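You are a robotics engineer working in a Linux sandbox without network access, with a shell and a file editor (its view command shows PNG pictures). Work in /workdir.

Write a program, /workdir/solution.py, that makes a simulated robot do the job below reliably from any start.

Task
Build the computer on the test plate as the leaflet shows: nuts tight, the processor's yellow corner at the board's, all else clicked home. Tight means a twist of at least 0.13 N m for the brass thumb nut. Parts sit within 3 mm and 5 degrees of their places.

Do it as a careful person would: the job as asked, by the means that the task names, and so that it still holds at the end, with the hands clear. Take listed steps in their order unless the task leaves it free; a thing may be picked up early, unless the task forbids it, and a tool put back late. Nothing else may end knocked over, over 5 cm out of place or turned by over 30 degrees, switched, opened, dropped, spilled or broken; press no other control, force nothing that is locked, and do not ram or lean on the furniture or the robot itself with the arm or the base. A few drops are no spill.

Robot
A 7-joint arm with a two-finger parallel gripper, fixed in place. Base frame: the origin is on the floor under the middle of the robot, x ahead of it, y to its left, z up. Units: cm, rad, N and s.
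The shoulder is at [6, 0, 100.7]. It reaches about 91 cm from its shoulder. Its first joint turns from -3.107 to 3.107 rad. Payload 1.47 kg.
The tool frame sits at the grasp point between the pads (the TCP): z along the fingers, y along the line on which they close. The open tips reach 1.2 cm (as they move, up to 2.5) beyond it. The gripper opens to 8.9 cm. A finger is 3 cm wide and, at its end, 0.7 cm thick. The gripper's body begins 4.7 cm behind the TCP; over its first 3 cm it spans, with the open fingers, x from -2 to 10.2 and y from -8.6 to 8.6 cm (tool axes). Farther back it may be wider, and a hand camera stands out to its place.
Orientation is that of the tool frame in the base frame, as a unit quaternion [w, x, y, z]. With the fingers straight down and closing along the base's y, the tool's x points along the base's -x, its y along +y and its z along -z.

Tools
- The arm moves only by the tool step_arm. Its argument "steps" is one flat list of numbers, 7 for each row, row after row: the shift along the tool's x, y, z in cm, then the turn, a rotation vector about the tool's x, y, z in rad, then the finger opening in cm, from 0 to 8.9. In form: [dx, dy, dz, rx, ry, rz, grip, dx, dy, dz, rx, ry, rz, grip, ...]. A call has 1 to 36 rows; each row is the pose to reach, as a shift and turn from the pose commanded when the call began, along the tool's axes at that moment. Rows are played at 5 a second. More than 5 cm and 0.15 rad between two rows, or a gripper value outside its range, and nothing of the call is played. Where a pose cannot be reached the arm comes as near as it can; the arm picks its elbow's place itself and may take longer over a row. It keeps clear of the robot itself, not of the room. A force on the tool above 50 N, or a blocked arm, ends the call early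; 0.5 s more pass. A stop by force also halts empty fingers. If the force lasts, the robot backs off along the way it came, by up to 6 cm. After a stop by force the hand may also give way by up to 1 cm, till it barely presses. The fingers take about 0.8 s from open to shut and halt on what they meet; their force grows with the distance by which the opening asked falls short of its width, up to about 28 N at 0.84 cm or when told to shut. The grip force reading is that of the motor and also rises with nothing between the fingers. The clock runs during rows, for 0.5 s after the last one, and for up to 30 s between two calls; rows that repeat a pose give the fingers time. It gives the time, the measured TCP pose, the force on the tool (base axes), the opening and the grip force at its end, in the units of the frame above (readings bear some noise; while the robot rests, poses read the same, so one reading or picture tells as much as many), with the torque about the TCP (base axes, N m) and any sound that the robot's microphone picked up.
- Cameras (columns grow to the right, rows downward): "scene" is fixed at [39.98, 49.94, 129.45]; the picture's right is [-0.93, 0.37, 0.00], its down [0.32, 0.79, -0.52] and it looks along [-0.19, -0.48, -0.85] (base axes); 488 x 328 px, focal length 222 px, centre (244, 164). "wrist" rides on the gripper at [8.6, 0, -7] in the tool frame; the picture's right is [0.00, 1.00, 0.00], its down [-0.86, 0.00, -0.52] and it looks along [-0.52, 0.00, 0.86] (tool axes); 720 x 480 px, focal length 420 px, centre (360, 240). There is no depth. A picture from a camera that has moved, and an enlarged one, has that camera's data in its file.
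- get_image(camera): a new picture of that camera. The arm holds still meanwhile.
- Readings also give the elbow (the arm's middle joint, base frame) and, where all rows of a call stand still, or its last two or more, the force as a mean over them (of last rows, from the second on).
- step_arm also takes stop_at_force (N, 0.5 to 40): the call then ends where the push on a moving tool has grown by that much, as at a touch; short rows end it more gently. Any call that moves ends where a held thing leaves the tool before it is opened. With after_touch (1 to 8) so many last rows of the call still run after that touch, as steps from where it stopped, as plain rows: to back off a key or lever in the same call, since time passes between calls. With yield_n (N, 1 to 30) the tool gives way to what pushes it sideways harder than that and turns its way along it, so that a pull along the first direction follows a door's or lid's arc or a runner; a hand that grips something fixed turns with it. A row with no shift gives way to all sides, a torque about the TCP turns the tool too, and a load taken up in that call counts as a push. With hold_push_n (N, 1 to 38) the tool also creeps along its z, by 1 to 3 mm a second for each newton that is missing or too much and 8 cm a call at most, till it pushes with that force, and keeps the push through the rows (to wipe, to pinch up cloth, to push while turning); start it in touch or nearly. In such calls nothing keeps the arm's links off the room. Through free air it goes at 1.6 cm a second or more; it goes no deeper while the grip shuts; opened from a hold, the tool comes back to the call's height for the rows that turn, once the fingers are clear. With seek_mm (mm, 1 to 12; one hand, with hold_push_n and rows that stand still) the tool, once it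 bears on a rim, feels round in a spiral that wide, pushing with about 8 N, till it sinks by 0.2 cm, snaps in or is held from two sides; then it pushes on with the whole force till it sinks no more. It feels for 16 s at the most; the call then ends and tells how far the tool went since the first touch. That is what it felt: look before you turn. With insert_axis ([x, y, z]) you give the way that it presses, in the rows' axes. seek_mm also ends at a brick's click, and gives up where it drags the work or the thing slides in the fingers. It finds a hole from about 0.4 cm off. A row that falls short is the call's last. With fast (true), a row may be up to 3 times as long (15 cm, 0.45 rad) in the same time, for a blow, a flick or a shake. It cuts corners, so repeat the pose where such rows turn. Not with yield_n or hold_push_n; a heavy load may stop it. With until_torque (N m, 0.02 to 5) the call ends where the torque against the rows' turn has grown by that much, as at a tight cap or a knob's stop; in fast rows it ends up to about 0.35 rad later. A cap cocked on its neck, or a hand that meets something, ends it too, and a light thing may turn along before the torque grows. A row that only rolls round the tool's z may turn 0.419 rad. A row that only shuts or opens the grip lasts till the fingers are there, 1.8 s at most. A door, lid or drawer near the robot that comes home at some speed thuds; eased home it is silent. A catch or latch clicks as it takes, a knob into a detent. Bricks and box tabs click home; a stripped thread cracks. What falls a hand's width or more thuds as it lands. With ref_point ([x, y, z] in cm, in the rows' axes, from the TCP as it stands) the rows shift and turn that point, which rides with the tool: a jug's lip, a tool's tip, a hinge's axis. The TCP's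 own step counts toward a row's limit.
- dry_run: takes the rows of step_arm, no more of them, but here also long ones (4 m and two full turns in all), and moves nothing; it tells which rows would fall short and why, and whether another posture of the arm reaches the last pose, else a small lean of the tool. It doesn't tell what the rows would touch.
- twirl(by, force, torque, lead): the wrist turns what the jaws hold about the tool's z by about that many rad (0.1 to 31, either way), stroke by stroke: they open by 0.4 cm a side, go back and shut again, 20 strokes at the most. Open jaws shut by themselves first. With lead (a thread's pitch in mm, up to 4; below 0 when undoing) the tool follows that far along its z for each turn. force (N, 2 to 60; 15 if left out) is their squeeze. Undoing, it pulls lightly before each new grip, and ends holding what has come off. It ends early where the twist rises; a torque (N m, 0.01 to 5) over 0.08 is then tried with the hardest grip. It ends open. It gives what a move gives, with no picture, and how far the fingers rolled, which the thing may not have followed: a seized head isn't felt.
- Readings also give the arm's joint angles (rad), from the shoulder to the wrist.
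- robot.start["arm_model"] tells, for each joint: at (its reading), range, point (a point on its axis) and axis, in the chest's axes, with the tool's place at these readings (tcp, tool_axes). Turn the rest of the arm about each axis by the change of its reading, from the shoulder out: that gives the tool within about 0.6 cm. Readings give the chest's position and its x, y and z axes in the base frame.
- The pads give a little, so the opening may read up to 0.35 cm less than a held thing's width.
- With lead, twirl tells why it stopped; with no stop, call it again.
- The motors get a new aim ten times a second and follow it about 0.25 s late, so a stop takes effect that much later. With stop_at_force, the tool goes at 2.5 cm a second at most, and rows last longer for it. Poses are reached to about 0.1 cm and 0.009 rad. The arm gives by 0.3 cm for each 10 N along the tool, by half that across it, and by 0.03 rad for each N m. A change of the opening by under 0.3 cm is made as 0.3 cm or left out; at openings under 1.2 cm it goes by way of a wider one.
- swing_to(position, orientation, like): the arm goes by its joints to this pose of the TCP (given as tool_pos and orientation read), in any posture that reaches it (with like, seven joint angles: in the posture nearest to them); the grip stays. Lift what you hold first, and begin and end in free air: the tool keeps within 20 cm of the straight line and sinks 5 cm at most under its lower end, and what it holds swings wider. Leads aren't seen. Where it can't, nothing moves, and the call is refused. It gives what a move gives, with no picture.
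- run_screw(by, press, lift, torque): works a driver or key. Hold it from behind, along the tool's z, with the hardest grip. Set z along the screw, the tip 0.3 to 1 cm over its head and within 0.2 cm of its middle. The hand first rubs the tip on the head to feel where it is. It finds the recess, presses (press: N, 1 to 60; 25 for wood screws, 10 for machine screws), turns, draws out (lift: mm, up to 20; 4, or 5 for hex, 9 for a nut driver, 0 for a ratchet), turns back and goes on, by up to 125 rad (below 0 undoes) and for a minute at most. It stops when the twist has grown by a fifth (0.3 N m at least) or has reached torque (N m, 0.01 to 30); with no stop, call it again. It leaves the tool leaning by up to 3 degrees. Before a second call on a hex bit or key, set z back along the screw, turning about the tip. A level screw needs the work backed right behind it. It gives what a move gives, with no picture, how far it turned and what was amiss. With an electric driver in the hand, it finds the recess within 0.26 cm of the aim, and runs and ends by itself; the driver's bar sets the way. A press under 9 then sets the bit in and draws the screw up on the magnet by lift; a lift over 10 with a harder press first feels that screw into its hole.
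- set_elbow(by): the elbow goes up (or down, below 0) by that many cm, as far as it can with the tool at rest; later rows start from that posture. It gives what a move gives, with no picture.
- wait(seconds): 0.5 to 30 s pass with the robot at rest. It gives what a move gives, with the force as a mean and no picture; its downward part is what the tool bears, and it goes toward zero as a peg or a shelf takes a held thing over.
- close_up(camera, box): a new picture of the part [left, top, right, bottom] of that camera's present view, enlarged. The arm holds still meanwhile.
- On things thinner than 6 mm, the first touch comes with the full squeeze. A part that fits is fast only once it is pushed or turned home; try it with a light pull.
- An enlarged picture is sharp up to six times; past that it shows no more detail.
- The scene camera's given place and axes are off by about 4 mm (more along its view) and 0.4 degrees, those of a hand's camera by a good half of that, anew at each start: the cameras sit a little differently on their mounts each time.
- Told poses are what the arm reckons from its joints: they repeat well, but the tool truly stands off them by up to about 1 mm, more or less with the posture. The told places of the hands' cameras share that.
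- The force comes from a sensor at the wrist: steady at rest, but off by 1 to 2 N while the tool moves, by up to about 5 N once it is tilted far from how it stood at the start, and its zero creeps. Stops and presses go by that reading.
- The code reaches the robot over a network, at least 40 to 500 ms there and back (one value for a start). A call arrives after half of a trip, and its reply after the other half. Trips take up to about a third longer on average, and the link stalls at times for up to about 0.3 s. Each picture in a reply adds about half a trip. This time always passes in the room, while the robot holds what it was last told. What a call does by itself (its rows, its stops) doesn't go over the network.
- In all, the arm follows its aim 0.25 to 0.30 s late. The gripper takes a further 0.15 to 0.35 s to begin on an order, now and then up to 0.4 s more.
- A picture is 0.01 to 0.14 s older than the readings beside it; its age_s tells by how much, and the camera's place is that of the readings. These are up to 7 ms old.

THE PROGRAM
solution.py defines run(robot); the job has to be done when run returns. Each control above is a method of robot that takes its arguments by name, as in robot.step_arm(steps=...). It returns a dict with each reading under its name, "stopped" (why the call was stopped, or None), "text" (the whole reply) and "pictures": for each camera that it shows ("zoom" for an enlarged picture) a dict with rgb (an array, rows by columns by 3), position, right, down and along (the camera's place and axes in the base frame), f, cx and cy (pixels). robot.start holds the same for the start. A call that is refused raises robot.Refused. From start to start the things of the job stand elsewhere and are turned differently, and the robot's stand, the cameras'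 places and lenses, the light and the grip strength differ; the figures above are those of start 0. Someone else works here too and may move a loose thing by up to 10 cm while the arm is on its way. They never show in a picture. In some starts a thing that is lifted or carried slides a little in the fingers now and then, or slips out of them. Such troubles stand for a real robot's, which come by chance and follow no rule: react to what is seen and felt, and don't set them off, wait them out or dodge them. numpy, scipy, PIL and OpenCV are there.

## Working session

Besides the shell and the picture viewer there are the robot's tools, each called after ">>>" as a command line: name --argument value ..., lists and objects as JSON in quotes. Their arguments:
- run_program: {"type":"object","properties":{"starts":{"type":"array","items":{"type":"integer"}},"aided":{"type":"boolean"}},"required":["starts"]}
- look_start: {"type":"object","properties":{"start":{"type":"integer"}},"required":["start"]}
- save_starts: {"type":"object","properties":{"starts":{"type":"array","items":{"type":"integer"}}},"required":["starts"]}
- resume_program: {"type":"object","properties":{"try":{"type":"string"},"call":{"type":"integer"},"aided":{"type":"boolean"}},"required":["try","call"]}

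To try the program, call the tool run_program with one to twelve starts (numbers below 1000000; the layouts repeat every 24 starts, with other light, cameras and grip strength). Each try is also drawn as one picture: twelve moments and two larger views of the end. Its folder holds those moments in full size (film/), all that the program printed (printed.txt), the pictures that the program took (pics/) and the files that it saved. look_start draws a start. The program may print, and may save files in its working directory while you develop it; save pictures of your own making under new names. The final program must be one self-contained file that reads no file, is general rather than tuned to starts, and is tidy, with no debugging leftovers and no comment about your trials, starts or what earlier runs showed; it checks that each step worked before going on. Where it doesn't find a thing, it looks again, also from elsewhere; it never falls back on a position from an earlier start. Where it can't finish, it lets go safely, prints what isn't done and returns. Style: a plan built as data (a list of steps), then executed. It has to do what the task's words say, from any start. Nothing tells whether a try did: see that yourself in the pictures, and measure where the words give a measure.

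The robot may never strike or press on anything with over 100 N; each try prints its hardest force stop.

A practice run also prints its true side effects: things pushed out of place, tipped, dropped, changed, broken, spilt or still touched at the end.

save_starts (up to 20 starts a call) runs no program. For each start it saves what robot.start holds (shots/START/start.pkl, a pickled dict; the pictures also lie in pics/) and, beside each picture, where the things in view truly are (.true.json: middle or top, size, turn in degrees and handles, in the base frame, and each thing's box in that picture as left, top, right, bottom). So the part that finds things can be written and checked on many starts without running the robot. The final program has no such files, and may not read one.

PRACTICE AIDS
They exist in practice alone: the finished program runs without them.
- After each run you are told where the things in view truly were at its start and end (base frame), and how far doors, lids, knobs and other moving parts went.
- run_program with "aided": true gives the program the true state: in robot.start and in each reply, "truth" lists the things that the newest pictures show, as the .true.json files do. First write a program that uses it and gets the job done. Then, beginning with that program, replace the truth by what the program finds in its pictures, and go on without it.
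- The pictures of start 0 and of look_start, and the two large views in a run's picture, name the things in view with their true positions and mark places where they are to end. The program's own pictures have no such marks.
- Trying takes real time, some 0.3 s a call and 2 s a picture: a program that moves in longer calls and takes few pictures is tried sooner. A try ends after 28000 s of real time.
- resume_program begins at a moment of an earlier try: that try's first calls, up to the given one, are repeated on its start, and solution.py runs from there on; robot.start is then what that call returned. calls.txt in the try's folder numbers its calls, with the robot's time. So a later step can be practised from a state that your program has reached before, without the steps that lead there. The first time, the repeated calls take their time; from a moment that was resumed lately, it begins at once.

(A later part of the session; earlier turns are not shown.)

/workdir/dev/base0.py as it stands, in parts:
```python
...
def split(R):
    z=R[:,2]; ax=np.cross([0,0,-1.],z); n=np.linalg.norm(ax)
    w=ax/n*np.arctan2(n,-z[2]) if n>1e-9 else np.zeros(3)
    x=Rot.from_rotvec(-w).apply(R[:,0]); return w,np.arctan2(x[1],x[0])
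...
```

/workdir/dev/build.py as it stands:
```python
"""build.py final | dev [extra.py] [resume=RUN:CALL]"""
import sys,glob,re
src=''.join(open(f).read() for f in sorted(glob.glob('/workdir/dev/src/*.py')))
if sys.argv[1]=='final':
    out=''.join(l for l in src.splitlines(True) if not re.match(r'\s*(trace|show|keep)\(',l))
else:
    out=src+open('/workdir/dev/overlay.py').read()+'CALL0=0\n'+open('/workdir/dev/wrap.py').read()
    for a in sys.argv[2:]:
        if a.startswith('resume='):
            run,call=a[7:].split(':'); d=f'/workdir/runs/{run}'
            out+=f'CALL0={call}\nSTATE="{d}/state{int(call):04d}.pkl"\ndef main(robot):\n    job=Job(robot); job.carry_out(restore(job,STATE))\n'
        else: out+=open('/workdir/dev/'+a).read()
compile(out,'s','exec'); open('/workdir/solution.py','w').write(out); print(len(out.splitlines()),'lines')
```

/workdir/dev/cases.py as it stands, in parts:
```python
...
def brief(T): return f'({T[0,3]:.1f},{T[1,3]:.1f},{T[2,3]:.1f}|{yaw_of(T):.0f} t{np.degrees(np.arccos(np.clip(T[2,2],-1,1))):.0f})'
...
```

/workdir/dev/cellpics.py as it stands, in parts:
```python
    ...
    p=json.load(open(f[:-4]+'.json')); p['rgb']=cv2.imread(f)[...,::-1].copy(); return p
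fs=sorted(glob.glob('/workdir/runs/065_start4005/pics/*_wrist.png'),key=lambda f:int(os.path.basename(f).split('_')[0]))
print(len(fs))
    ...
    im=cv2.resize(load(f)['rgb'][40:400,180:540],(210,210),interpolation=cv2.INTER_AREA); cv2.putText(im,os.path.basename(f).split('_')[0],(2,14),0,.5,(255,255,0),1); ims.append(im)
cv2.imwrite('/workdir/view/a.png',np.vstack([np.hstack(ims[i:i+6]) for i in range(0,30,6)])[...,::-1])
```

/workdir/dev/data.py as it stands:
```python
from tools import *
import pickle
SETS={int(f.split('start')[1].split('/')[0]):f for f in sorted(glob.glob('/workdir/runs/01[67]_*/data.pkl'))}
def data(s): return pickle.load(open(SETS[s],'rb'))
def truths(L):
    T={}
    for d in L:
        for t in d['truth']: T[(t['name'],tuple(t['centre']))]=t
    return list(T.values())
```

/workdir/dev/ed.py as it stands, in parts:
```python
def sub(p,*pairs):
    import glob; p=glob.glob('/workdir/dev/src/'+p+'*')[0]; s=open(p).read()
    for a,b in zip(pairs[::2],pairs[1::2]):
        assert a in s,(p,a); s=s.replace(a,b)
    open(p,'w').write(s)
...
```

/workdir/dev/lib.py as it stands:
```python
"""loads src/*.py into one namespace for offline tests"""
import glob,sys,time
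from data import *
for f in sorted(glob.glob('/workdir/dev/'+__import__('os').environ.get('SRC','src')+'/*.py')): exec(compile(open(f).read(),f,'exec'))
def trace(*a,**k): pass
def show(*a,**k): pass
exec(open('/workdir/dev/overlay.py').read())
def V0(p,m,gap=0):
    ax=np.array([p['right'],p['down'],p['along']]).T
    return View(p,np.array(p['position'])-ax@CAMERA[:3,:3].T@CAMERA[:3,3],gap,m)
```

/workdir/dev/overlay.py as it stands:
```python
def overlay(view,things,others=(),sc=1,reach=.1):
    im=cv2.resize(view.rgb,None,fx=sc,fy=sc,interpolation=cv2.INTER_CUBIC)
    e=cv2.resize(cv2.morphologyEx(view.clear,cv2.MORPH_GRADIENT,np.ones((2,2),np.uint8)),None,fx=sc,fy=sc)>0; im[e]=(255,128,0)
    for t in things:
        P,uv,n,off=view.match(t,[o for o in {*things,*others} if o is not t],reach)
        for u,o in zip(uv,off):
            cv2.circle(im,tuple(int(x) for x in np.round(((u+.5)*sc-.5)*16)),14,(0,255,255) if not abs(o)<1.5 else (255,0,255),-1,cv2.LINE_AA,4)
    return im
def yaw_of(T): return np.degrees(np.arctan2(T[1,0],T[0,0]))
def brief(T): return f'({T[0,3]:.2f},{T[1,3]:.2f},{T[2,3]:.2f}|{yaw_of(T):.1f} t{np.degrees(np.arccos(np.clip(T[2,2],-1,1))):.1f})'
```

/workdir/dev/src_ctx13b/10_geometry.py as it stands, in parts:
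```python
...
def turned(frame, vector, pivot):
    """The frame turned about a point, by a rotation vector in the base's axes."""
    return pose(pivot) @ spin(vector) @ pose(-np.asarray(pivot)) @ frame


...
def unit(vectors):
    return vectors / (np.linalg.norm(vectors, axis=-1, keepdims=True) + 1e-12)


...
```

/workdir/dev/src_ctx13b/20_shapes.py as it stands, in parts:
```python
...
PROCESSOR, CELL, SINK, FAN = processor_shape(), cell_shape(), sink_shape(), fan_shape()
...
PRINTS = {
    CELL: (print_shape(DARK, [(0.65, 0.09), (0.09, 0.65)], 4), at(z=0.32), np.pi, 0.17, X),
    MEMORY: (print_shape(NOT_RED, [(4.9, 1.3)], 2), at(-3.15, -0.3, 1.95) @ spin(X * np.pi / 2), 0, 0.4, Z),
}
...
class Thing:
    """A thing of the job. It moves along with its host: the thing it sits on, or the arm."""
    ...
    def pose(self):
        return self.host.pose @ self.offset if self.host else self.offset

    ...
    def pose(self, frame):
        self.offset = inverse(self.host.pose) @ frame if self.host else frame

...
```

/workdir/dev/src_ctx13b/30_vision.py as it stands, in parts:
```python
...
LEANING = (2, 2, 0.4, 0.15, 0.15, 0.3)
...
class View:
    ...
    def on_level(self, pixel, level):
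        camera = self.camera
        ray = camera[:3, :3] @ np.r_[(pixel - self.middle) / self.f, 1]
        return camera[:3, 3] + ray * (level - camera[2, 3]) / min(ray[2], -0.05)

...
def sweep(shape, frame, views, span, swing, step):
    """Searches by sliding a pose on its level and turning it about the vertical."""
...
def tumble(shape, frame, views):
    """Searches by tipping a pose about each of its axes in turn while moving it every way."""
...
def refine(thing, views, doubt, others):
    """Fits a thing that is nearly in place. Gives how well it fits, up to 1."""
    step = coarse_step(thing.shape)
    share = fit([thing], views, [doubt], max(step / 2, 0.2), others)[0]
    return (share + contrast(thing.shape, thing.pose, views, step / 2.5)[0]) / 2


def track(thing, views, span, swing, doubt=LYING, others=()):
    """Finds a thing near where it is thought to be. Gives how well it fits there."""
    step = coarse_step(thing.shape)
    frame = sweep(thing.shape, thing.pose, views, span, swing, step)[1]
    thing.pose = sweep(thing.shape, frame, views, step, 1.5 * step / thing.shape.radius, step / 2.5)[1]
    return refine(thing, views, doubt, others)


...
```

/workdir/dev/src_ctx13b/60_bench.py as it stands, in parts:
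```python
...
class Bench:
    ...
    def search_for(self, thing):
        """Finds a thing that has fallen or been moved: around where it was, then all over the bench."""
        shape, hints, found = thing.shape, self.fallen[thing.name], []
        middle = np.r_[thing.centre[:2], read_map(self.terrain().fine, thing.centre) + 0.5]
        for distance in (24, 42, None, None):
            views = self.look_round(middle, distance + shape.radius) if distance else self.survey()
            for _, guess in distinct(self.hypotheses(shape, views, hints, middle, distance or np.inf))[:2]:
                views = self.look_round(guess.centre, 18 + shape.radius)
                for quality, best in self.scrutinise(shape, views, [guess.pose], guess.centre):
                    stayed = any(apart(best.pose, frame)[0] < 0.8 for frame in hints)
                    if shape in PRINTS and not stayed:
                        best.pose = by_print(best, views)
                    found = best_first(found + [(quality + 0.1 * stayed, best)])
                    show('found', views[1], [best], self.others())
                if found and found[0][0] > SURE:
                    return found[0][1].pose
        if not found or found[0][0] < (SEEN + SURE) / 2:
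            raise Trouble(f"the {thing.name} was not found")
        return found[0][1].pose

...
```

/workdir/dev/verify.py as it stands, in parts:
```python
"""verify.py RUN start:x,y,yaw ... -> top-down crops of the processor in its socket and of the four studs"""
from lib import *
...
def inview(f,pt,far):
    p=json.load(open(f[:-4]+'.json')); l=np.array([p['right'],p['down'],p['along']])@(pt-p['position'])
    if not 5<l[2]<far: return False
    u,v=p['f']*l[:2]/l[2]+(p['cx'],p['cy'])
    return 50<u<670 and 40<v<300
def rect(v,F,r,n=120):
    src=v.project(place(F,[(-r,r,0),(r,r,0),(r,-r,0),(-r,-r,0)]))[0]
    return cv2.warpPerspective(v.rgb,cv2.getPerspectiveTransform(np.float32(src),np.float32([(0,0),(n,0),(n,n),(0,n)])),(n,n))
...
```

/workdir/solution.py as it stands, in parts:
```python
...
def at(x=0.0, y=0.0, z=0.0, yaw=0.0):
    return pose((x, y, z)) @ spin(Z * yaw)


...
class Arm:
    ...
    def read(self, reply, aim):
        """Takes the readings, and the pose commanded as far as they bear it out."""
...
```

```bash
cd /workdir/dev; cat > cp2.py <<'E'
from lib import *
import json,glob,os
def load(f):
    p=json.load(open(f[:-4]+'.json')); p['rgb']=cv2.imread(f)[...,::-1].copy(); return p
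fs=sorted(glob.glob('/workdir/runs/065_start4005/pics/*_wrist.png'),key=lambda f:int(os.path.basename(f).split('_')[0]))
sel=fs[72:72+96]
ims=[]
for f in sel:
    im=cv2.resize(load(f)['rgb'][150:330,210:390],(130,130),interpolation=cv2.INTER_AREA); cv2.putText(im,os.path.basename(f).split('_')[0],(2,12),0,.45,(255,255,0),1); ims.append(im)
cv2.imwrite('/workdir/view/a.png',np.vstack([np.hstack(ims[i:i+12]) for i in range(0,96,12)])[...,::-1])
E
python3 cp2.py; cat wrap.py | head -90
```

```text
# ================= DEV WRAPPER =================
import pickle, time, traceback
np.set_printoptions(precision=2, suppress=True, linewidth=200)
class Proxy:
    def __init__(s, robot):
        s.r=robot; s.n=CALL0; s.Refused=robot.Refused; s.start=robot.start; s.t=0; s.truth={}; s.last=None; s.pics=0
        if 'tool_pos' not in s.start: s.start=robot.wait(seconds=.5); s.n+=1
        if 'arm_model' not in s.start: s.start['arm_model']=pickle.load(open('/workdir/shots/0/start.pkl','rb'))['arm_model']
    def __getattr__(s, name):
        def call(**kw):
            r=getattr(s.r,name)(**kw); s.n+=1; s.t=r.get('time',s.t); s.last=r
            if name in('get_image','close_up'): s.seen=r.get('truth',[]); s.pics+=1
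            else:
                ex=[l[:160] for l in r['text'].split('\n') if l and not l.startswith(('chest','elbow','joint','time','tool_pos','orient','ft_','wrist_','finger_','grasp_','mean'))]
                o={k:v for k,v in kw.items() if k not in('steps','position','orientation','like')}
                CALLS.write(f"{s.n} {s.t} {name} n={len(kw.get('steps',[]))//7} {o} p={r['tool_pos']} F={r.get('mean force',r['ft_force'])} T={r['wrist_torque']} g={r['finger_gap']}/{r['grasp_force']} q={np.array(r['joint angles'])} {ex}\n"); CALLS.flush()
                if any(('heard' in e or 'short' in e or 'left' in e) for e in ex): trace('   !',[e[:110] for e in ex])
            return r
        return call
def trace(*a):
    LOG.write(f'[{PX.n} {PX.t:.0f}] '+' '.join(f'{x:.3f}' if isinstance(x,(float,np.floating)) else brief(x) if getattr(x,'shape',0)==(4,4) else str(x) for x in a)+'\n'); LOG.flush()
TRUE={'plate':'test plate','board':'motherboard','nut':'thumb nut','processor':'processor','cell':'coin cell','sink':'heat sink','fan':'processor fan','memory':'memory','dongle':'dongle','power':'power module','card':'graphics'}
def truth_of(t):
    k=[v for k,v in TRUE.items() if k in t.name]
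    c=place(t.pose,(t.shape.outline.min(0)+t.shape.outline.max(0))/2)
    L=[x for x in getattr(PX,'seen',[]) if k and (x['name'].endswith(k[-1]) or k[-1] in('memory','graphics') and k[-1] in x['name'])]
    if not L: return ''
    x=min(L,key=lambda x:np.linalg.norm(np.array(x['centre'])-c))
    return f" true-est={np.array(x['centre'])-c} yaw={x.get('yaw')} tilt={x.get('tilt')}"
def show(tag,view,things,others=()):
    cv2.imwrite(f'v{PX.n:04d}_{tag}.jpg',overlay(view,things,others)[...,::-1],[cv2.IMWRITE_JPEG_QUALITY,88])
    for t in things: trace('   see',tag,t.name,t.pose,truth_of(t))
def keep(job,pending):
    S=dict(level=job.bench.level,mount=job.bench.mount,clutter=job.bench.clutter.astype(np.float16),done=len(PLAN)-len(pending),ground=np.packbits(job.bench.ground),grip=job.arm.grip,
           things=[(t.name,[k for k,v in globals().items() if v is t.shape][0],t.pose,t.host.name if isinstance(t.host,Thing) else None) for t in job.bench.things.values()])
    import gzip; pickle.dump(S,gzip.open(f'state{PX.n:04d}.pkl','wb',1)); trace('STATE',PX.n,S['done'])
def restore(job,path):
    import gzip; S=pickle.load(gzip.open(path)); b=job.bench; b.level=S['level']; b.mount[:]=S['mount']; b.clutter=S['clutter'].astype(np.float32); b.explore=lambda:None; job.arm.grip=S['grip']
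    if 'ground' in S: b.ground=np.unpackbits(S['ground']).reshape(MAP_CELLS)>0
    for n,sh,p,h in S['things']: b.things[n]=Thing(n,globals()[sh],p)
    for n,sh,p,h in S['things']:
        if h: b.things[n].put_on(b.things[h])
    return PLAN[S['done'] if isinstance(S['done'],int) else len(S['done']):]
real_run=globals().get('run')
def run(robot):
    global PX,LOG,CALLS
    LOG=open('log.txt','w'); CALLS=open('mycalls.txt','w'); PX=Proxy(robot); t0=time.process_time()
    try: main(PX)
    except Exception: trace(traceback.format_exc()); print(traceback.format_exc()[-700:])
    import resource; trace('END cpu',time.process_time()-t0,'pics',PX.pics,'MB',resource.getrusage(0).ru_maxrss//1024); print('end',PX.t)
def main(robot): real_run(robot)
```

View /workdir/view/a.png

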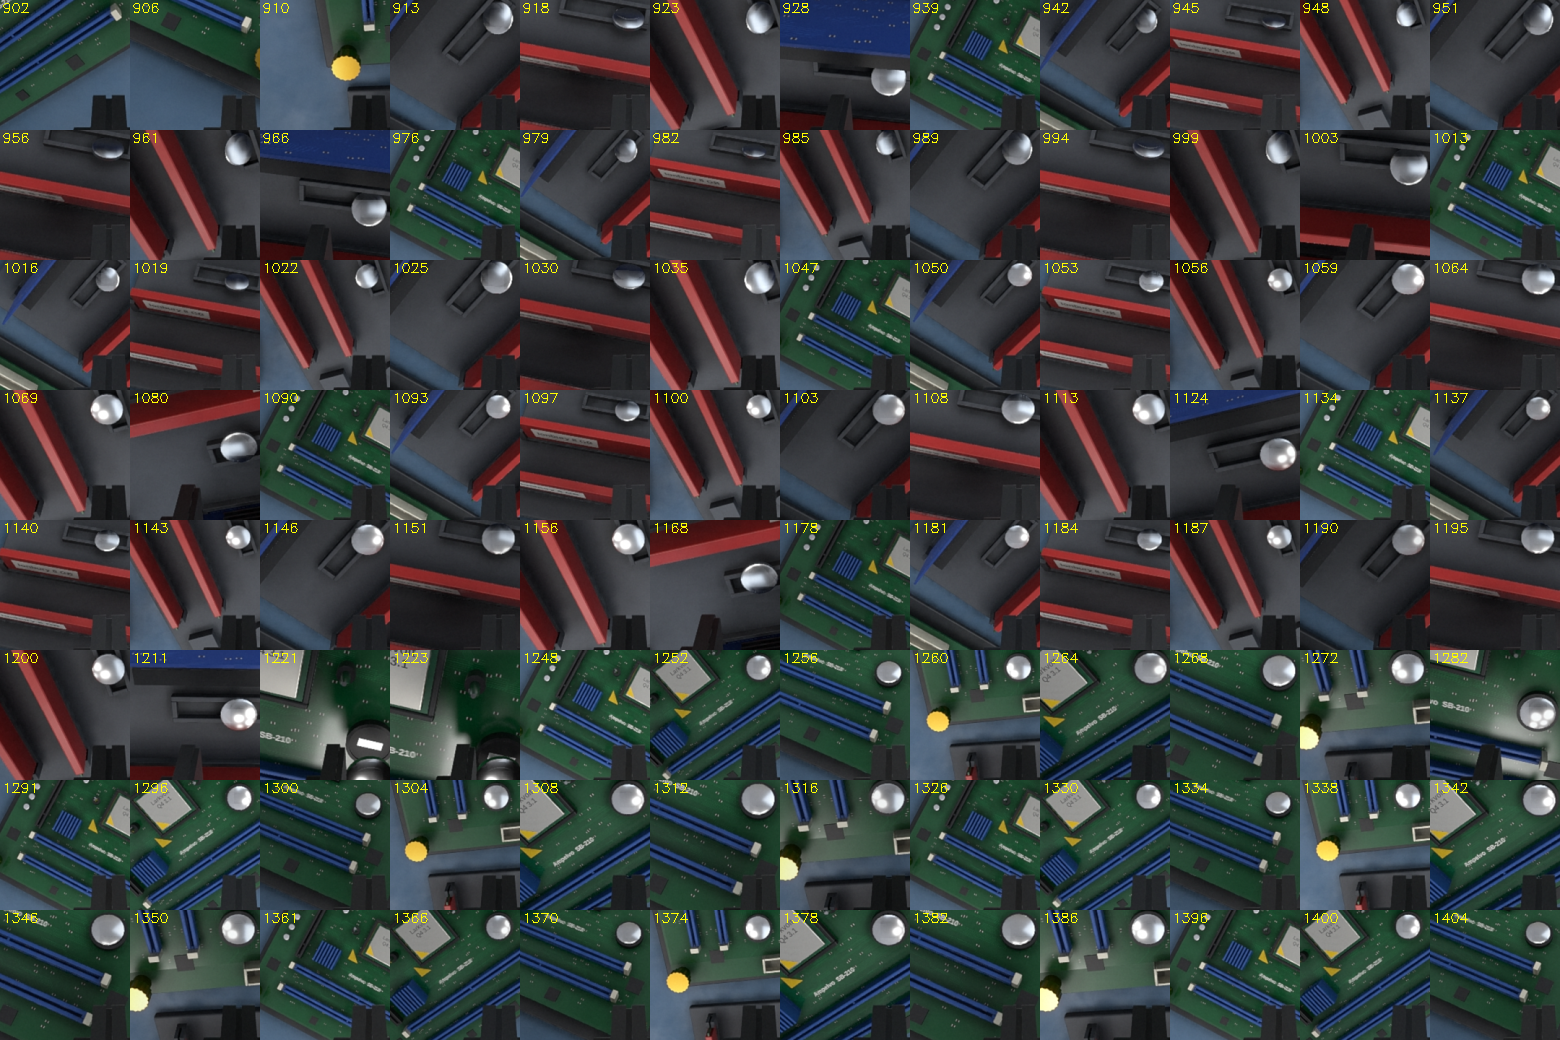

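```bash
cd /workdir/runs; grep -h -B0 -A2 "\] print " */log.txt 2>/dev/null | grep -A2 "print" | grep -E "print|see found" | paste - - | grep -i "found" | awk '{print $3,$4,$5, $0}' | sed -E 's/\[[0-9]+ [0-9]+\]//g' | cut -c1-190 | tail -70; grep -l "\] print " */log.txt | wc -l
```

```text
print [0.91] [705  print [0.91]	    see found  (75.30,31.64,78.13|111.5 t109.9) 
print [3.12] [729  print [3.12]	    see found  (77.08,32.19,75.97|-59.3 t91.3) 
print [0.67] [744  print [0.67]	    see found  (49.13,23.81,76.30|179.3 t168.1) 
print [61.72] [783  print [61.72]	    see found  (72.42,28.20,78.11|145.8 t87.1) 
print [34.38] [796  print [34.38]	    see found  (70.84,40.14,77.28|-147.0 t90.0) 
print [23.05] [836  print [23.05]	    see found  (71.06,40.27,77.28|28.7 t90.0) 
print [0.] [847  print [0.]	    see found  (73.49,31.12,78.12|-46.6 t96.6) 
print [3.32] [892  print [3.32]	    see found  (54.85,33.27,77.11|-112.7 t90.0) 
print [0.76] [914  print [0.76]	    see found  (53.03,31.72,76.41|0.0 t180.0) 
print [1.] [925  print [1.]	    see found  (47.47,36.59,76.79|-175.4 t135.0) 
print [54.56] [962  print [54.56]	    see found  (73.50,32.42,76.96|-168.2 t74.6) 
print [4.69] [1010  print [4.69]	    see found  (55.21,33.08,77.11|-153.5 t90.0) 
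print [0.64] [1043  print [0.64]	    see found  (53.07,31.75,76.29|179.1 t167.7) 
print [1.74] [1056  print [1.74]	    see found  (49.18,24.03,77.04|-127.2 t135.0) 
print [9.42] [1095  print [9.42]	    see found  (72.44,40.30,77.28|-100.6 t90.0) 
print [1.13] [1106  print [1.13]	    see found  (76.11,31.75,77.66|84.5 t97.2) 
print [100.] [1146  print [100.]	    see found  (71.39,39.53,78.74|26.0 t77.0) 
print [51.95] [1156  print [51.95]	    see found  (65.13,35.53,77.16|-106.2 t89.9) 
print [97.88] [1353  print [97.88]	    see found  (62.97,34.17,76.56|-86.5 t0.0) 
print [66.8] [413  print [66.8]	    see found  (68.82,5.78,74.83|-0.0 t0.0) 
print [0.] [669  print [0.]	    see found  (64.65,12.17,75.18|-99.0 t3.2) 
print [0.38] [742  print [0.38]	    see found  (59.06,20.78,75.47|-89.3 t112.0) 
print [0.] [788  print [0.]	    see found  (51.62,7.64,77.23|-59.0 t179.3) 
print [95.7] [680  print [95.7]	    see found  (57.34,-5.28,74.98|-101.5 t90.0) 
print [56.25] [694  print [56.25]	    see found  (63.37,34.69,77.33|116.8 t90.0) 
print [14.82] [714  print [14.82]	    see found  (35.74,27.96,74.98|160.9 t90.1) 
print [32.23] [727  print [32.23]	    see found  (46.42,32.07,77.32|62.5 t90.0) 
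print [69.84] [765  print [69.84]	    see found  (47.82,47.97,78.01|95.5 t89.9) 
print [21.74] [776  print [21.74]	    see found  (55.08,32.87,75.96|-135.6 t89.7) 
print [3.05] [815  print [3.05]	    see found  (63.21,38.76,79.33|175.2 t90.0) 
print [16.95] [829  print [16.95]	    see found  (46.16,32.04,77.28|-35.5 t107.6) 
print [0.4] [854  print [0.4]	    see found  (43.29,-2.83,75.02|125.6 t124.9) 
print [48.57] [865  print [48.57]	    see found  (56.03,-5.79,74.96|92.0 t72.3) 
print [34.98] [884  print [34.98]	    see found  (35.77,27.86,74.98|-169.6 t90.0) 
print [41.75] [897  print [41.75]	    see found  (47.18,31.96,77.32|99.6 t90.0) 
print [23.83] [935  print [23.83]	    see found  (53.90,33.08,76.47|63.2 t84.6) 
print [36.85] [949  print [36.85]	    see found  (64.74,-4.84,75.21|-10.9 t90.0) 
print [100.] [987  print [100.]	    see found  (48.34,47.48,78.31|-4.2 t90.0) 
print [30.97] [998  print [30.97]	    see found  (55.19,33.59,76.97|72.7 t78.8) 
print [3.28] [1035  print [3.28]	    see found  (58.19,12.11,76.34|0.0 t180.0) 
print [55.53] [1048  print [55.53]	    see found  (63.32,-3.87,75.55|71.3 t88.5) 
print [1.58] [1073  print [1.58]	    see found  (43.67,19.29,78.58|-34.7 t92.3) 
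print [0.] [1084  print [0.]	    see found  (70.35,-43.31,74.98|137.4 t90.0) 
print [19.29] [1123  print [19.29]	    see found  (55.00,34.23,78.27|93.5 t86.9) 
print [22.59] [1132  print [22.59]	    see found  (56.57,42.22,77.41|168.6 t78.2) 
print [14.24] [1170  print [14.24]	    see found  (52.82,32.45,76.11|-81.8 t91.3) 
print [28.91] [1179  print [28.91]	    see found  (59.09,36.84,77.75|49.9 t75.3) 
print [45.05] [1281  print [45.05]	    see found  (56.09,-4.34,74.98|93.4 t90.0) 
print [0.54] [1290  print [0.54]	    see found  (50.81,-2.21,75.91|-134.2 t90.0) 
print [66.8] [1309  print [66.8]	    see found  (35.72,27.95,74.98|-168.6 t90.0) 
print [49.2] [1318  print [49.2]	    see found  (50.66,-4.59,74.60|120.3 t67.9) 
print [100.] [1356  print [100.]	    see found  (48.22,47.60,77.54|23.1 t83.4) 
print [20.1] [1367  print [20.1]	    see found  (55.33,33.31,76.38|-173.9 t88.3) 
print [31.64] [1405  print [31.64]	    see found  (55.48,32.92,75.95|-70.3 t90.0) 
print [31.45] [1419  print [31.45]	    see found  (64.53,-4.10,74.98|-22.4 t90.0) 
print [13.54] [1445  print [13.54]	    see found  (55.32,32.85,76.15|159.1 t94.0) 
print [0.68] [1455  print [0.68]	    see found  (43.26,-2.77,74.79|148.2 t127.5) 
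print [33.83] [1473  print [33.83]	    see found  (49.91,-5.60,75.21|57.8 t58.1) 
print [49.18] [1486  print [49.18]	    see found  (47.20,31.96,77.30|97.6 t90.0) 
print [64.32] [1524  print [64.32]	    see found  (55.35,32.92,75.94|-83.2 t90.0) 
print [14.34] [1537  print [14.34]	    see found  (47.12,32.59,75.94|-61.6 t90.0) 
print [50.16] [1575  print [50.16]	    see found  (47.78,47.96,77.92|-173.3 t90.0) 
print [23.81] [1586  print [23.81]	    see found  (55.33,33.68,76.49|160.7 t78.8) 
print [73.03] [2012  print [73.03]	    see found  (50.38,30.99,76.93|-66.9 t86.3) 
print [77.83] [2072  print [77.83]	    see found  (35.13,38.28,74.30|-156.9 t90.0) 
print [78.37] [2303  print [78.37]	    see found  (38.90,35.73,74.31|50.2 t90.0) 
print [0.41] [2585  print [0.41]	    see found  (57.26,29.71,74.31|0.1 t90.0) 
print [0.57] [2651  print [0.57]	    see found  (55.48,29.86,74.35|0.1 t90.0) 
print [0.29] [2787  print [0.29]	    see found  (55.34,29.94,74.29|0.0 t90.0) 
print [0.] [732  print [0.]	    see found  (65.52,12.13,74.80|-91.5 t0.0) 
18
```

```bash
cd /workdir/dev; cat > t_pr.py <<'E'
from lib import *
import json,glob,os
def load(n,run='065_start4005'):
    f=f'/workdir/runs/{run}/pics/{n}_wrist.png'
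    p=json.load(open(f[:-4]+'.json')); p['rgb']=cv2.imread(f)[...,::-1].copy(); return V0(p,np.eye(4),0)
sign, where, swing, least, axis = PRINTS[CELL]
for trip in [(913,918,923),(951,956,961),(989,994,999),(1025,1030,1035),(1059,1064,1069),(1103,1108,1113),(1146,1151,1156),(1190,1195,1200)]:
    vs=[load(n) for n in trip]
    c=vs[0].on_level(np.array([360+0.,240.])+(0,-63)*np.array([0,0]),75.5)
    # point the three views aim at
    A=np.zeros((3,3)); b=np.zeros(3)
    for v in vs:
        cam=v.camera; o=cam[:3,3]; d=cam[:3,:3]@unit(Z-0.15*Y); M=np.eye(3)-np.outer(d,d); A+=M; b+=M@o
    c=np.linalg.solve(A,b)
    t=Thing('',CELL,pose(c-0.16*Z)); q=track(t,vs,1,0)
    t2=Thing('',CELL,tumble(CELL,t.pose,vs)); q2=refine(t2,vs,LEANING,[])
    out=[]
    for th in (t,t2):
        fr=sorted((th.pose, turned(th.pose, th.pose[:3,:3]@axis*np.pi, th.centre)), key=lambda f:(f@where)[2,2])[1]
        out.append(round(float(sweep(sign,fr@where,vs,0.16,swing,0.04)[0]),3))
    print(trip,round(q,2),brief(t.pose),round(q2,2),brief(t2.pose),out)
E
timeout 200 python3 t_pr.py; cat x_drop.py
```

```text
(913, 918, 923) 0.37 (69.22,10.32,75.33|0.0 t0.0) 0.44 (69.33,10.40,75.88|-53.6 t52.5) [0.073, 0.127]
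(951, 956, 961) 0.36 (69.40,10.79,75.23|-0.0 t0.0) 0.66 (68.71,10.69,75.09|2.6 t51.2) [0.045, 0.07]
(989, 994, 999) 0.34 (69.41,11.11,75.22|0.0 t0.0) 0.44 (69.21,10.89,75.69|-16.4 t41.3) [0.072, 0.073]
(1025, 1030, 1035) 0.51 (69.09,11.15,75.26|0.0 t0.0) 0.73 (68.91,11.19,75.08|-17.1 t30.9) [0.005, 0.003]
(1059, 1064, 1069) 0.89 (69.20,10.95,75.21|-0.0 t0.0) 0.9 (69.17,10.93,75.12|12.5 t4.3) [0.037, 0.038]
(1103, 1108, 1113) 0.84 (69.17,10.98,75.24|0.0 t0.0) 0.87 (69.13,11.00,75.16|-3.8 t7.5) [0.034, 0.037]
(1146, 1151, 1156) 0.9 (69.24,11.07,75.20|0.0 t0.0) 0.91 (69.23,11.07,75.16|19.7 t2.9) [0.034, 0.037]
(1190, 1195, 1200) 0.88 (69.37,11.13,75.17|0.0 t0.0) 0.9 (69.35,11.12,75.15|1.5 t5.0) [0.036, 0.037]
ARMED=[0]; RNG=[None]
_route=Terrain.route
def route(s,start,goal,points,least,swung,laden):
    way=_route(s,start,goal,points,least,swung,laden)
    if laden and ARMED[0]==1:
        rows=np.vstack(way); d=np.cumsum([0,*np.linalg.norm(np.diff(rows,axis=0)*POLAR_SCALE,axis=1)])
        k=int(np.searchsorted(d,RNG[0].uniform(.03,.97)*d[-1])); rows[k:]=rows[k]
        way=np.split(rows,np.cumsum([len(w) for w in way])[:2]); ARMED[0]=2
    return way
Terrain.route=route
_travel=Bench.travel
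def travel(s,tool,grip=None):
    try: _travel(s,tool,grip)
    except Trouble:
        if ARMED[0]!=2: raise
    if ARMED[0]==2:
        ARMED[0]=0; s.arm.set_grip(min(8.9,s.arm.gap+1.2)); s.arm.set_grip(0); raise Trouble('DROPPED')
Bench.travel=travel
def main(robot):
    RNG[0]=np.random.default_rng(int(robot.start['pictures']['wrist']['rgb'].sum())%100000+SEED)
    job=Job(robot); job.bench.explore(); bad=[]
    for i,step in enumerate(PLAN):
        if any(k in step.part for k in SKIP) or step.part=='fan' and 'heat sink' in bad: continue
        keep(job,PLAN[i:]); ARMED[0]=int(any(k in step.part for k in DROP))
        try: job.attempt(step)
        except Trouble as t:
            bad.append(step.part); trace('GAVE UP',step.part,t); job.clear_away(); job.bench.fallen.pop(step.part,0)
            if step.part=='motherboard': break
    print('failed:',bad)
SEED=1; SKIP=('second nut','third nut','fourth nut'); DROP=('nut','proc','cell','sink','fan','module','dongle','card')
```

```bash
cd /workdir/dev; python3 - <<'E'
from ed import *
sub('60','if shape in PRINTS and not stayed:','if shape is CELL or shape in PRINTS and not stayed:')
E
grep -n "shape is CELL or" src/60_bench.py
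cat > t_pr2.py <<'E'
from lib import *
import json,glob,os
sign, where, swing, least, axis = PRINTS[CELL]
def load(f):
    p=json.load(open(f[:-4]+'.json')); p['rgb']=cv2.imread(f)[...,::-1].copy(); return V0(p,np.eye(4),0)
for s,c in {5006:(64.2,-8.8),5007:(54,6.2),5008:(64.3,-12.6),5009:(52,-3.7),5010:(72.6,-3.6),5011:(68.2,-11.3)}.items():
    fs=sorted(glob.glob(f'/workdir/runs/066_start{s}/pics/*_wrist.png'),key=lambda f:int(os.path.basename(f).split('_')[0]))
    pt=np.array([*c,75.96]); out=[]
    for f in fs:
        p=json.load(open(f[:-4]+'.json')); l=np.array([p['right'],p['down'],p['along']])@(pt-p['position'])
        if not 10<l[2]<27: continue
        u,v=p['f']*l[:2]/l[2]+(p['cx'],p['cy'])
        if not(150<u<570 and 60<v<300): continue
        vs=[load(f)]; t=Thing('',CELL,pose(pt-0.16*Z)); q=track(t,vs,0.8,0)
        if q>0.6: out.append((round(l[2]),round(float(sweep(sign,t.pose@where,vs,0.16,swing,0.04)[0]),2)))
    print(s,out)
E
timeout 200 python3 t_pr2.py; python3 build.py dev
```

```text
275:                    if shape is CELL or shape in PRINTS and not stayed:
5006 [(23, 0.65), (18, 0.63), (23, 0.47), (17, 0.81), (19, 0.39), (17, 0.81)]
5007 [(22, 0.51), (18, 0.49), (23, 0.42), (17, 0.72), (19, 0.41), (17, 0.5)]
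5008 [(23, 0.33), (18, 0.4), (23, 0.27), (17, 0.64), (19, 0.3), (17, 0.44)]
5009 [(23, 0.51), (18, 0.54), (23, 0.42), (17, 0.51), (19, 0.45), (17, 0.58)]
5010 [(23, 0.62), (18, 0.7), (23, 0.54), (17, 0.8), (19, 0.65), (17, 0.83)]
5011 [(22, 0.5), (18, 0.56), (23, 0.37), (17, 0.73), (19, 0.41), (17, 0.84)]
2156 lines
```

>>> run_program --starts '[4005]' --aided true

```text
start 4005: the program ran to its end; ended at 1771 s after 1005 calls; force stops 0; side effects: none; picture: runs/067_start4005/film.png
truly, at the start (base frame, cm): test plate middle [68.5, 34.1, 75.5], turned -89.0 degrees; motherboard middle [63.3, 61.3, 78.1], turned -70.0 degrees; processor middle [62.0, 1.3, 76.0], turned -91.0 degrees; brass thumb nut middle [54.0, 41.0, 75.0], turned 75.0 degrees; brass thumb nut middle [53.8, 36.8, 75.0], turned -65.0 degrees; brass thumb nut middle [52.7, 27.9, 75.0], turned -44.0 degrees; brass thumb nut middle [48.3, 16.4, 75.0], turned 179.0 degrees; coin cell middle [68.0, 1.1, 76.0], turned -91.0 degrees; heat sink middle [52.7, 7.2, 75.5], turned 59.0 degrees; processor fan middle [54.6, -6.9, 74.7], turned 82.0 degrees; red memory module middle [61.6, 12.3, 76.4], turned -91.0 degrees; red memory module middle [65.6, 12.2, 76.4], turned -91.0 degrees; yellow power module middle [85.6, 2.4, 74.6], turned -41.0 degrees; purple licence dongle middle [73.7, 1.0, 76.9], turned -91.0 degrees; blue graphics card middle [73.6, 12.0, 77.7], turned 179.0 degrees; relay middle [52.1, -14.9, 75.1], turned -87.0 degrees
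truly, at the end (base frame, cm): test plate middle [68.5, 34.1, 75.5], turned -89.0 degrees; motherboard middle [68.5, 34.2, 77.6], turned -89.0 degrees; brass thumb nut middle [77.1, 24.8, 77.2], turned 50.0 degrees; brass thumb nut middle [76.8, 43.8, 77.2], turned -90.0 degrees; brass thumb nut middle [59.8, 43.5, 77.2], turned 76.0 degrees; brass thumb nut middle [60.1, 24.5, 77.2], turned -74.0 degrees; coin cell middle [67.2, 28.1, 76.8], turned -74.0 degrees; heat sink middle [70.5, 33.7, 78.5], turned 91.0 degrees; processor fan middle [70.5, 33.7, 80.4], turned 91.0 degrees; red memory module middle [61.7, 34.1, 78.0], turned -89.0 degrees; red memory module middle [64.2, 34.1, 78.0], turned -89.0 degrees; yellow power module middle [70.1, 25.0, 78.2], turned 91.0 degrees; purple licence dongle middle [73.4, 28.0, 78.7], turned -89.0 degrees; blue graphics card middle [69.6, 41.0, 79.3], turned -89.0 degrees; board rest middle [63.3, 61.3, 75.2], turned -70.0 degrees; leaflet middle [97.8, 42.7, 87.3], turned -82.0 degrees
truly, parts that move: spares box right front ear turns from 90 (shut) to 0 (open) degrees: -0 at the start, -0 to -0 on the way, -0 at the end
end 1771.0
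```

```bash
cd /workdir; cp dev/final_13b.py solution.py; d=$(ls -d runs/067_start4005); grep -nE "TROUBLE|print|LOST|plan coin|rescue|DRAG|FOUND|SEATED coin|STATE|GAVE|grip " $d/log.txt | sed -n '/SEATED coin\|TROUBLE coin/,$p' | cut -c1-190 | head -90
```

```text
460:[751 1353] SEATED coin cell 0.999 [-0.01  0.01  0.  ] [-0. -0. -0.] 1
461:[751 1353] STATE 751 7
468:[762 1371] grip 5.600 5.600 [-0.03  0.02 -0.04] [ 0.75  0.41 -0.09]
490:[784 1408] STATE 784 8
497:[795 1423] grip 5.000 5.000 [-0.01 -0.02 -0.02] [ 0.23  0.59 -0.19]
515:[813 1455] STATE 813 9
522:[824 1472] grip 0.640 0.600 [0.02 0.01 0.04] [ 0.17  0.11 -0.62]
541:[842 1502] STATE 842 10
548:[853 1520] grip 0.600 0.600 [ 0.03 -0.    0.02] [ 0.09 -0.09 -0.51]
567:[872 1550] STATE 872 11
574:[883 1566] grip 1.720 1.700 [0.01 0.02 0.01] [ 0.13  0.17 -0.43]
593:[901 1596] STATE 901 12
600:[923 1634] grip 4.610 4.600 [ 0.03 -0.03 -0.01] [ 0.77  0.11 -0.64]
608:[952 1686] grip 1.200 1.180 [-0.03  0.01  0.  ] [ 0.33 -0.2  -0.45]
628:[971 1716] STATE 971 13
635:[983 1736] grip 0.990 1.000 [-0.02  0.02 -0.03] [ 1.12  0.14 -0.52]
654:[1002 1768] STATE 1002 14
```

```bash
cd /workdir; cmp solution.py dev/final_13b.py && echo "solution = tested final"; diff -r dev/src dev/src_ctx13b; d=runs/067_start4005; grep -nE "TROUBLE|print|LOST|plan coin|rescue|DRAG|FOUND|SEATED (coin|proc)|GAVE|END|left the" $d/log.txt | cut -c1-190 | head -40; ls -l --time-style=full-iso $d/state* $d/log.txt $d/solution.py | awk '{print $7,$9}' | sort | sed -n '1,3p;$p'
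```

```text
solution = tested final
diff -r dev/src/60_bench.py dev/src_ctx13b/60_bench.py
275c275
<                     if shape is CELL or shape in PRINTS and not stayed:
---
>                     if shape in PRINTS and not stayed:
434:[711 1296] SEATED processor 0.945 [-0.04 -0.03  0.  ] [-0.   -0.   -0.01] 0
438:[715 1302] plan coin cell to 0 cost 1.954 2.002 ahead 0.000 direct 3.956
460:[751 1353] SEATED coin cell 0.999 [-0.01  0.01  0.  ] [-0. -0. -0.] 1
655:[1004 1771] END cpu 153.306 pics 92 MB 345
16:37:42.962279555 runs/067_start4005/solution.py
16:39:47.801074459 runs/067_start4005/state0053.pkl
16:40:36.237076775 runs/067_start4005/state0091.pkl
17:02:40.898795881 runs/067_start4005/log.txt
```

```bash
cd /workdir/dev; python3 build.py final; cp ../solution.py final_14.py; diff final_13b.py final_14.py; grep -nE "trace\(|show\(|keep\(|open\(|pickle" ../solution.py
```

```text
2049 lines
1548c1548
<                     if shape in PRINTS and not stayed:
---
>                     if shape is CELL or shape in PRINTS and not stayed:
1161:    return sum(7 * ((np.trace(miss, axis1=-2, axis2=-1) > 3.9) & (np.linalg.norm(miss[..., :3, 3], axis=-1) < 1.5))
```

>>> run_program --starts '[6000,6001,6002,6003]' --aided false

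```text
start 6000: the program ran to its end; ended at 2254 s after 1124 calls; force stops 0; side effects: none; picture: runs/068_start6000/film.png
truly, at the start (base frame, cm): test plate middle [64.4, 27.6, 75.5], turned -91.0 degrees; motherboard middle [62.5, 56.0, 78.1], turned -108.0 degrees; processor middle [60.8, -4.6, 76.0], turned -94.0 degrees; brass thumb nut middle [46.4, 25.4, 75.0], turned -112.0 degrees; brass thumb nut middle [48.7, 36.8, 75.0], turned 104.0 degrees; brass thumb nut middle [45.7, 15.8, 75.0], turned 26.0 degrees; brass thumb nut middle [50.3, 11.6, 75.0], turned -136.0 degrees; heat sink middle [47.2, 4.8, 75.5], turned -1.0 degrees; processor fan middle [48.3, -11.8, 74.7], turned 123.0 degrees; red memory module middle [60.8, 6.4, 76.4], turned -94.0 degrees; red memory module middle [64.8, 6.1, 76.4], turned -94.0 degrees; yellow power module middle [65.1, -10.7, 74.9], turned -94.0 degrees; purple licence dongle middle [72.5, -5.4, 76.9], turned -94.0 degrees; blue graphics card middle [72.8, 5.6, 77.7], turned 176.0 degrees
truly, at the end (base frame, cm): test plate middle [64.3, 27.6, 75.5], turned -90.0 degrees; motherboard middle [64.3, 27.6, 77.6], turned -90.0 degrees; processor middle [66.3, 27.1, 76.7], turned -90.0 degrees; brass thumb nut middle [55.8, 18.1, 77.2], turned -13.0 degrees; brass thumb nut middle [72.8, 18.1, 77.2], turned 119.0 degrees; brass thumb nut middle [55.8, 37.1, 77.2], turned 156.0 degrees; coin cell middle [63.0, 21.6, 76.8], turned 131.0 degrees; heat sink middle [47.2, 4.8, 75.5], turned -1.0 degrees; processor fan middle [48.3, -11.8, 74.7], turned 123.0 degrees; red memory module middle [60.8, 6.4, 76.4], turned -94.0 degrees; red memory module middle [64.8, 6.1, 76.4], turned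 -94.0 degrees; yellow power module middle [65.1, -10.7, 74.9], turned -94.0 degrees; purple licence dongle middle [72.5, -5.4, 76.9], turned -94.0 degrees; blue graphics card middle [72.8, 5.6, 77.7], turned 176.0 degrees; parts holder middle [66.8, 2.8, 75.3], turned -94.0 degrees; leaflet middle [91.5, 32.9, 87.3], turned -99.0 degrees
truly, parts that move: spares box right front ear turns from 90 (shut) to 0 (open) degrees: -0 at the start, -0 to -0 on the way, -0 at the end
Mishap with the fourth nut: the arm was stopped on its way: stopped in row 4: the held thing left the tool; the commanded pose is now the measured one.
Searching for the fourth nut.
Mishap with the coin cell: the arm was stopped on its way: stopped in row 11: the held thing left the tool; the commanded pose is now the measured one.
Searching for the coin cell.
Searching for the coin cell.
Searching for the coin cell.
Searching for the coin cell.
Searching for the coin cell.
Searching for the coin cell.
Searching for the coin cell.
Searching for the coin cell.
Searching for the coin cell.
Searching for the coin cell.
Searching for the coin cell.
Searching for the coin cell.
Searching for the coin cell.
Searching for the coin cell.
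Searching for the coin cell.
Searching for the coin cell.
Searching for the coin cell.
Searching for the coin cell.
Searching for the coin cell.
Stopped: the coin cell could not be fitted. Not done: coin cell, heat sink, fan, second memory module, first memory module, dongle, power module, graphics card

start 6001: the program ran to its end; ended at 1855 s after 999 calls; force stops 0; side effects: none; picture: runs/068_start6001/film.png
truly, at the start (base frame, cm): test plate middle [68.6, 28.5, 75.5], turned -173.0 degrees; motherboard middle [65.1, 54.8, 78.1], turned -102.0 degrees; processor middle [66.5, -4.0, 76.0], turned -90.0 degrees; brass thumb nut middle [49.7, 36.7, 75.0], turned 106.0 degrees; brass thumb nut middle [52.1, 26.0, 75.0], turned -48.0 degrees; brass thumb nut middle [50.8, 21.2, 75.0], turned -175.0 degrees; brass thumb nut middle [52.1, 16.1, 75.0], turned 38.0 degrees; heat sink middle [56.5, 6.7, 75.5], turned 38.0 degrees; processor fan middle [56.4, -11.1, 74.7], turned -60.0 degrees; red memory module middle [65.7, 7.0, 76.4], turned -90.0 degrees; red memory module middle [69.7, 7.0, 76.4], turned -90.0 degrees; yellow power module middle [72.3, -10.0, 74.9], turned -63.0 degrees; purple licence dongle middle [78.2, -3.9, 76.9], turned -90.0 degrees; blue graphics card middle [77.7, 7.1, 77.7], turned -180.0 degrees
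truly, at the end (base frame, cm): test plate middle [68.6, 28.5, 75.5], turned -173.0 degrees; motherboard middle [68.6, 28.5, 77.6], turned -172.0 degrees; brass thumb nut middle [60.2, 18.9, 77.2], turned -152.0 degrees; brass thumb nut middle [79.1, 21.3, 77.2], turned -55.0 degrees; coin cell middle [62.5, 29.0, 76.8], turned -78.0 degrees; heat sink middle [68.4, 26.5, 78.5], turned 8.0 degrees; processor fan middle [68.4, 26.5, 80.4], turned -82.0 degrees; red memory module middle [67.7, 35.3, 78.0], turned -172.0 degrees; red memory module middle [68.0, 32.8, 78.0], turned -172.0 degrees; yellow power module middle [59.7, 25.8, 78.2], turned 7.0 degrees; purple licence dongle middle [63.1, 22.9, 78.7], turned -172.0 degrees; blue graphics card middle [75.5, 28.2, 79.3], turned -172.0 degrees; parts holder middle [72.0, 3.9, 75.3], turned -90.0 degrees; leaflet middle [100.8, 29.5, 87.3], turned -94.0 degrees; board rest middle [65.1, 54.8, 75.2], turned -102.0 degrees
truly, parts that move: spares box right front ear turns from 90 (shut) to 0 (open) degrees: -0 at the start, -0 to -0 on the way, -0 at the end; spares box inner wall turns from 90 (shut) to 0 (open) degrees: 0 at the start, 0 to 0 on the way, 0 at the end
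Mishap with the processor: the arm was stopped on its way: stopped in row 11: the held thing left the tool; the commanded pose is now the measured one.
Searching for the processor.
Searching for the processor.
Mishap with the heat sink: the arm was stopped on its way: the held thing left the tool; the commanded pose is now the measured one.
Searching for the heat sink.

start 6002: the program ran to its end; ended at 2409 s after 1241 calls; force stops 0; side effects: none; picture: runs/068_start6002/film.png
truly, at the start (base frame, cm): test plate middle [59.1, 32.8, 75.5], turned 90.0 degrees; motherboard middle [55.8, 62.1, 78.1], turned -87.0 degrees; processor middle [57.3, -0.9, 76.0], turned -98.0 degrees; brass thumb nut middle [51.3, 48.3, 75.0], turned -34.0 degrees; brass thumb nut middle [36.6, 22.5, 75.0], turned -13.0 degrees; brass thumb nut middle [41.8, 37.4, 75.0], turned 62.0 degrees; brass thumb nut middle [42.2, 30.1, 75.0], turned 20.0 degrees; coin cell middle [63.3, -1.7, 76.0], turned -98.0 degrees; heat sink middle [46.2, -2.6, 75.5], turned -68.0 degrees; processor fan middle [40.9, 9.3, 74.7], turned 13.0 degrees; red memory module middle [58.1, 10.1, 76.4], turned -98.0 degrees; red memory module middle [62.1, 9.6, 76.4], turned -98.0 degrees; yellow power module middle [63.9, -6.9, 75.0], turned -98.0 degrees; blue graphics card middle [69.9, 8.5, 77.7], turned 172.0 degrees; parts holder middle [63.8, 6.1, 75.3], turned -98.0 degrees
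truly, at the end (base frame, cm): test plate middle [59.0, 32.7, 75.5], turned 90.0 degrees; motherboard middle [58.9, 32.8, 77.6], turned 90.0 degrees; brass thumb nut middle [50.5, 23.3, 77.2], turned 61.0 degrees; brass thumb nut middle [50.5, 42.3, 77.2], turned 149.0 degrees; coin cell middle [60.2, 38.8, 76.8], turned 66.0 degrees; heat sink middle [56.9, 33.3, 78.5], turned -90.0 degrees; processor fan middle [56.9, 33.3, 80.4], turned 0.0 degrees; red memory module middle [65.7, 32.8, 78.0], turned 90.0 degrees; red memory module middle [63.2, 32.8, 78.0], turned 90.0 degrees; yellow power module middle [57.4, 42.0, 78.2], turned -91.0 degrees; purple licence dongle middle [54.1, 39.0, 78.7], turned 90.0 degrees; blue graphics card middle [57.7, 26.0, 79.3], turned 90.0 degrees; parts holder middle [63.8, 6.1, 75.3], turned -98.0 degrees; leaflet middle [84.0, 41.7, 87.3], turned -93.0 degrees; board rest middle [55.8, 62.1, 75.2], turned -87.0 degrees
truly, parts that move: spares box right front ear turns from 90 (shut) to 0 (open) degrees: -0 at the start, -0 to -0 on the way, -0 at the end; spares box inner wall turns from 90 (shut) to 0 (open) degrees: 0 at the start, 0 to 0 on the way, 0 at the end; spares box wall top turns from 90 (shut) to 0 (open) degrees: -0 at the start, -0 to -0 on the way, -0 at the end
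Mishap with the second nut: the arm was stopped on its way: stopped in row 4: the held thing left the tool; the commanded pose is now the measured one.
Searching for the second nut.
Mishap with the processor: the arm was stopped on its way: the held thing left the tool; the commanded pose is now the measured one.
Searching for the processor.
Mishap with the coin cell: the arm was stopped on its way: stopped in row 10: the held thing left the tool; the commanded pose is now the measured one.
Searching for the coin cell.
Mishap with the coin cell: the coin cell is not between the fingers as it should be.
Searching for the coin cell.
Mishap with the coin cell: the coin cell is not between the fingers as it should be.
Searching for the coin cell.
Mishap with the coin cell: the coin cell is not between the fingers as it should be.
Searching for the coin cell.
Searching for the coin cell.
Searching for the coin cell.
Mishap with the heat sink: the arm was stopped on its way: stopped in row 6: the held thing left the tool; the commanded pose is now the measured one.
Searching for the heat sink.

start 6003: the program ran to its end; ended at 1576 s after 833 calls; force stops 0; side effects: none; picture: runs/068_start6003/film.png
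truly, at the start (base frame, cm): test plate middle [61.0, 36.5, 75.5], turned 173.0 degrees; motherboard middle [60.2, 65.5, 78.1], turned -77.0 degrees; processor middle [57.5, 3.5, 76.0], turned -89.0 degrees; brass thumb nut middle [43.9, 46.9, 75.0], turned 140.0 degrees; brass thumb nut middle [41.1, 39.6, 75.0], turned -16.0 degrees; brass thumb nut middle [38.8, 33.3, 75.0], turned 163.0 degrees; brass thumb nut middle [44.1, 24.3, 75.0], turned -126.0 degrees; heat sink middle [42.1, 11.8, 75.5], turned 167.0 degrees; processor fan middle [42.7, 3.1, 74.7], turned 125.0 degrees; red memory module middle [56.6, 14.5, 76.4], turned -89.0 degrees; red memory module middle [60.6, 14.5, 76.4], turned -89.0 degrees; yellow power module middle [37.7, 21.0, 74.6], turned 56.0 degrees; purple licence dongle middle [69.2, 3.7, 76.9], turned -89.0 degrees; blue graphics card middle [68.6, 14.7, 77.7], turned -179.0 degrees
truly, at the end (base frame, cm): test plate middle [60.9, 36.4, 75.5], turned 173.0 degrees; motherboard middle [61.0, 36.5, 77.6], turned 173.0 degrees; brass thumb nut middle [50.4, 29.2, 77.2], turned -125.0 degrees; brass thumb nut middle [69.2, 26.8, 77.2], turned -108.0 degrees; coin cell middle [55.2, 38.5, 76.8], turned -8.0 degrees; heat sink middle [60.2, 34.6, 78.5], turned 173.0 degrees; processor fan middle [60.2, 34.6, 80.4], turned 83.0 degrees; red memory module middle [61.8, 43.2, 78.0], turned 173.0 degrees; red memory module middle [61.5, 40.7, 78.0], turned 173.0 degrees; yellow power module middle [51.6, 36.1, 78.2], turned -7.0 degrees; purple licence dongle middle [54.2, 32.5, 78.7], turned 173.0 degrees; blue graphics card middle [67.6, 34.4, 79.3], turned 173.0 degrees; leaflet middle [89.6, 32.1, 87.3], turned -89.0 degrees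; parts holder middle [62.9, 11.4, 75.3], turned -89.0 degrees; board rest middle [60.2, 65.5, 75.2], turned -77.0 degrees
truly, parts that move: spares box right front ear turns from 90 (shut) to 0 (open) degrees: -0 at the start, -0 to -0 on the way, -0 at the end; spares box right side turns from 90 (shut) to 0 (open) degrees: 0 at the start, 0 to 0 on the way, 0 at the end; spares box inner wall turns from 90 (shut) to 0 (open) degrees: 0 at the start, 0 to 0 on the way, 0 at the end
```

```bash
cd /workdir/dev; timeout 60 python3 verify.py 068 6001:68.6,28.5,-172.5 6002:58.9,32.8,90 6003:61,36.5,173; cp ../view/a.png ../view/v068.png; cat > cv.py <<'E'
import sys; sys.argv=['x','068']
src=open('verify.py').read().split('rows=[]')[0]; exec(src)
rows=[]
for s,(x,y) in {6000:(63.0,21.6),6002:(60.2,38.8)}.items():
    fs=sorted(glob.glob(f'/workdir/runs/068_start{s}/pics/*_wrist.png'),key=lambda f:int(os.path.basename(f).split('_')[0]))
    F=at(x,y,76.9); g=[f for f in fs if inview(f,F[:3,3],26)][-8:]
    im=np.hstack([rect(load(f),F,2.0,152) for f in g]+[np.zeros((152,152,3),np.uint8)]*(8-len(g))); cv2.putText(im,str(s),(2,12),0,.45,(255,255,0),1); rows.append(im)
a=cv2.imread('/workdir/view/v068.png')
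cv2.imwrite('/workdir/view/a.png',np.vstack([a,np.vstack(rows)[...,::-1]]))
E
timeout 60 python3 cv.py; cmp ../solution.py final_14.py && echo same
```

```text
same
```

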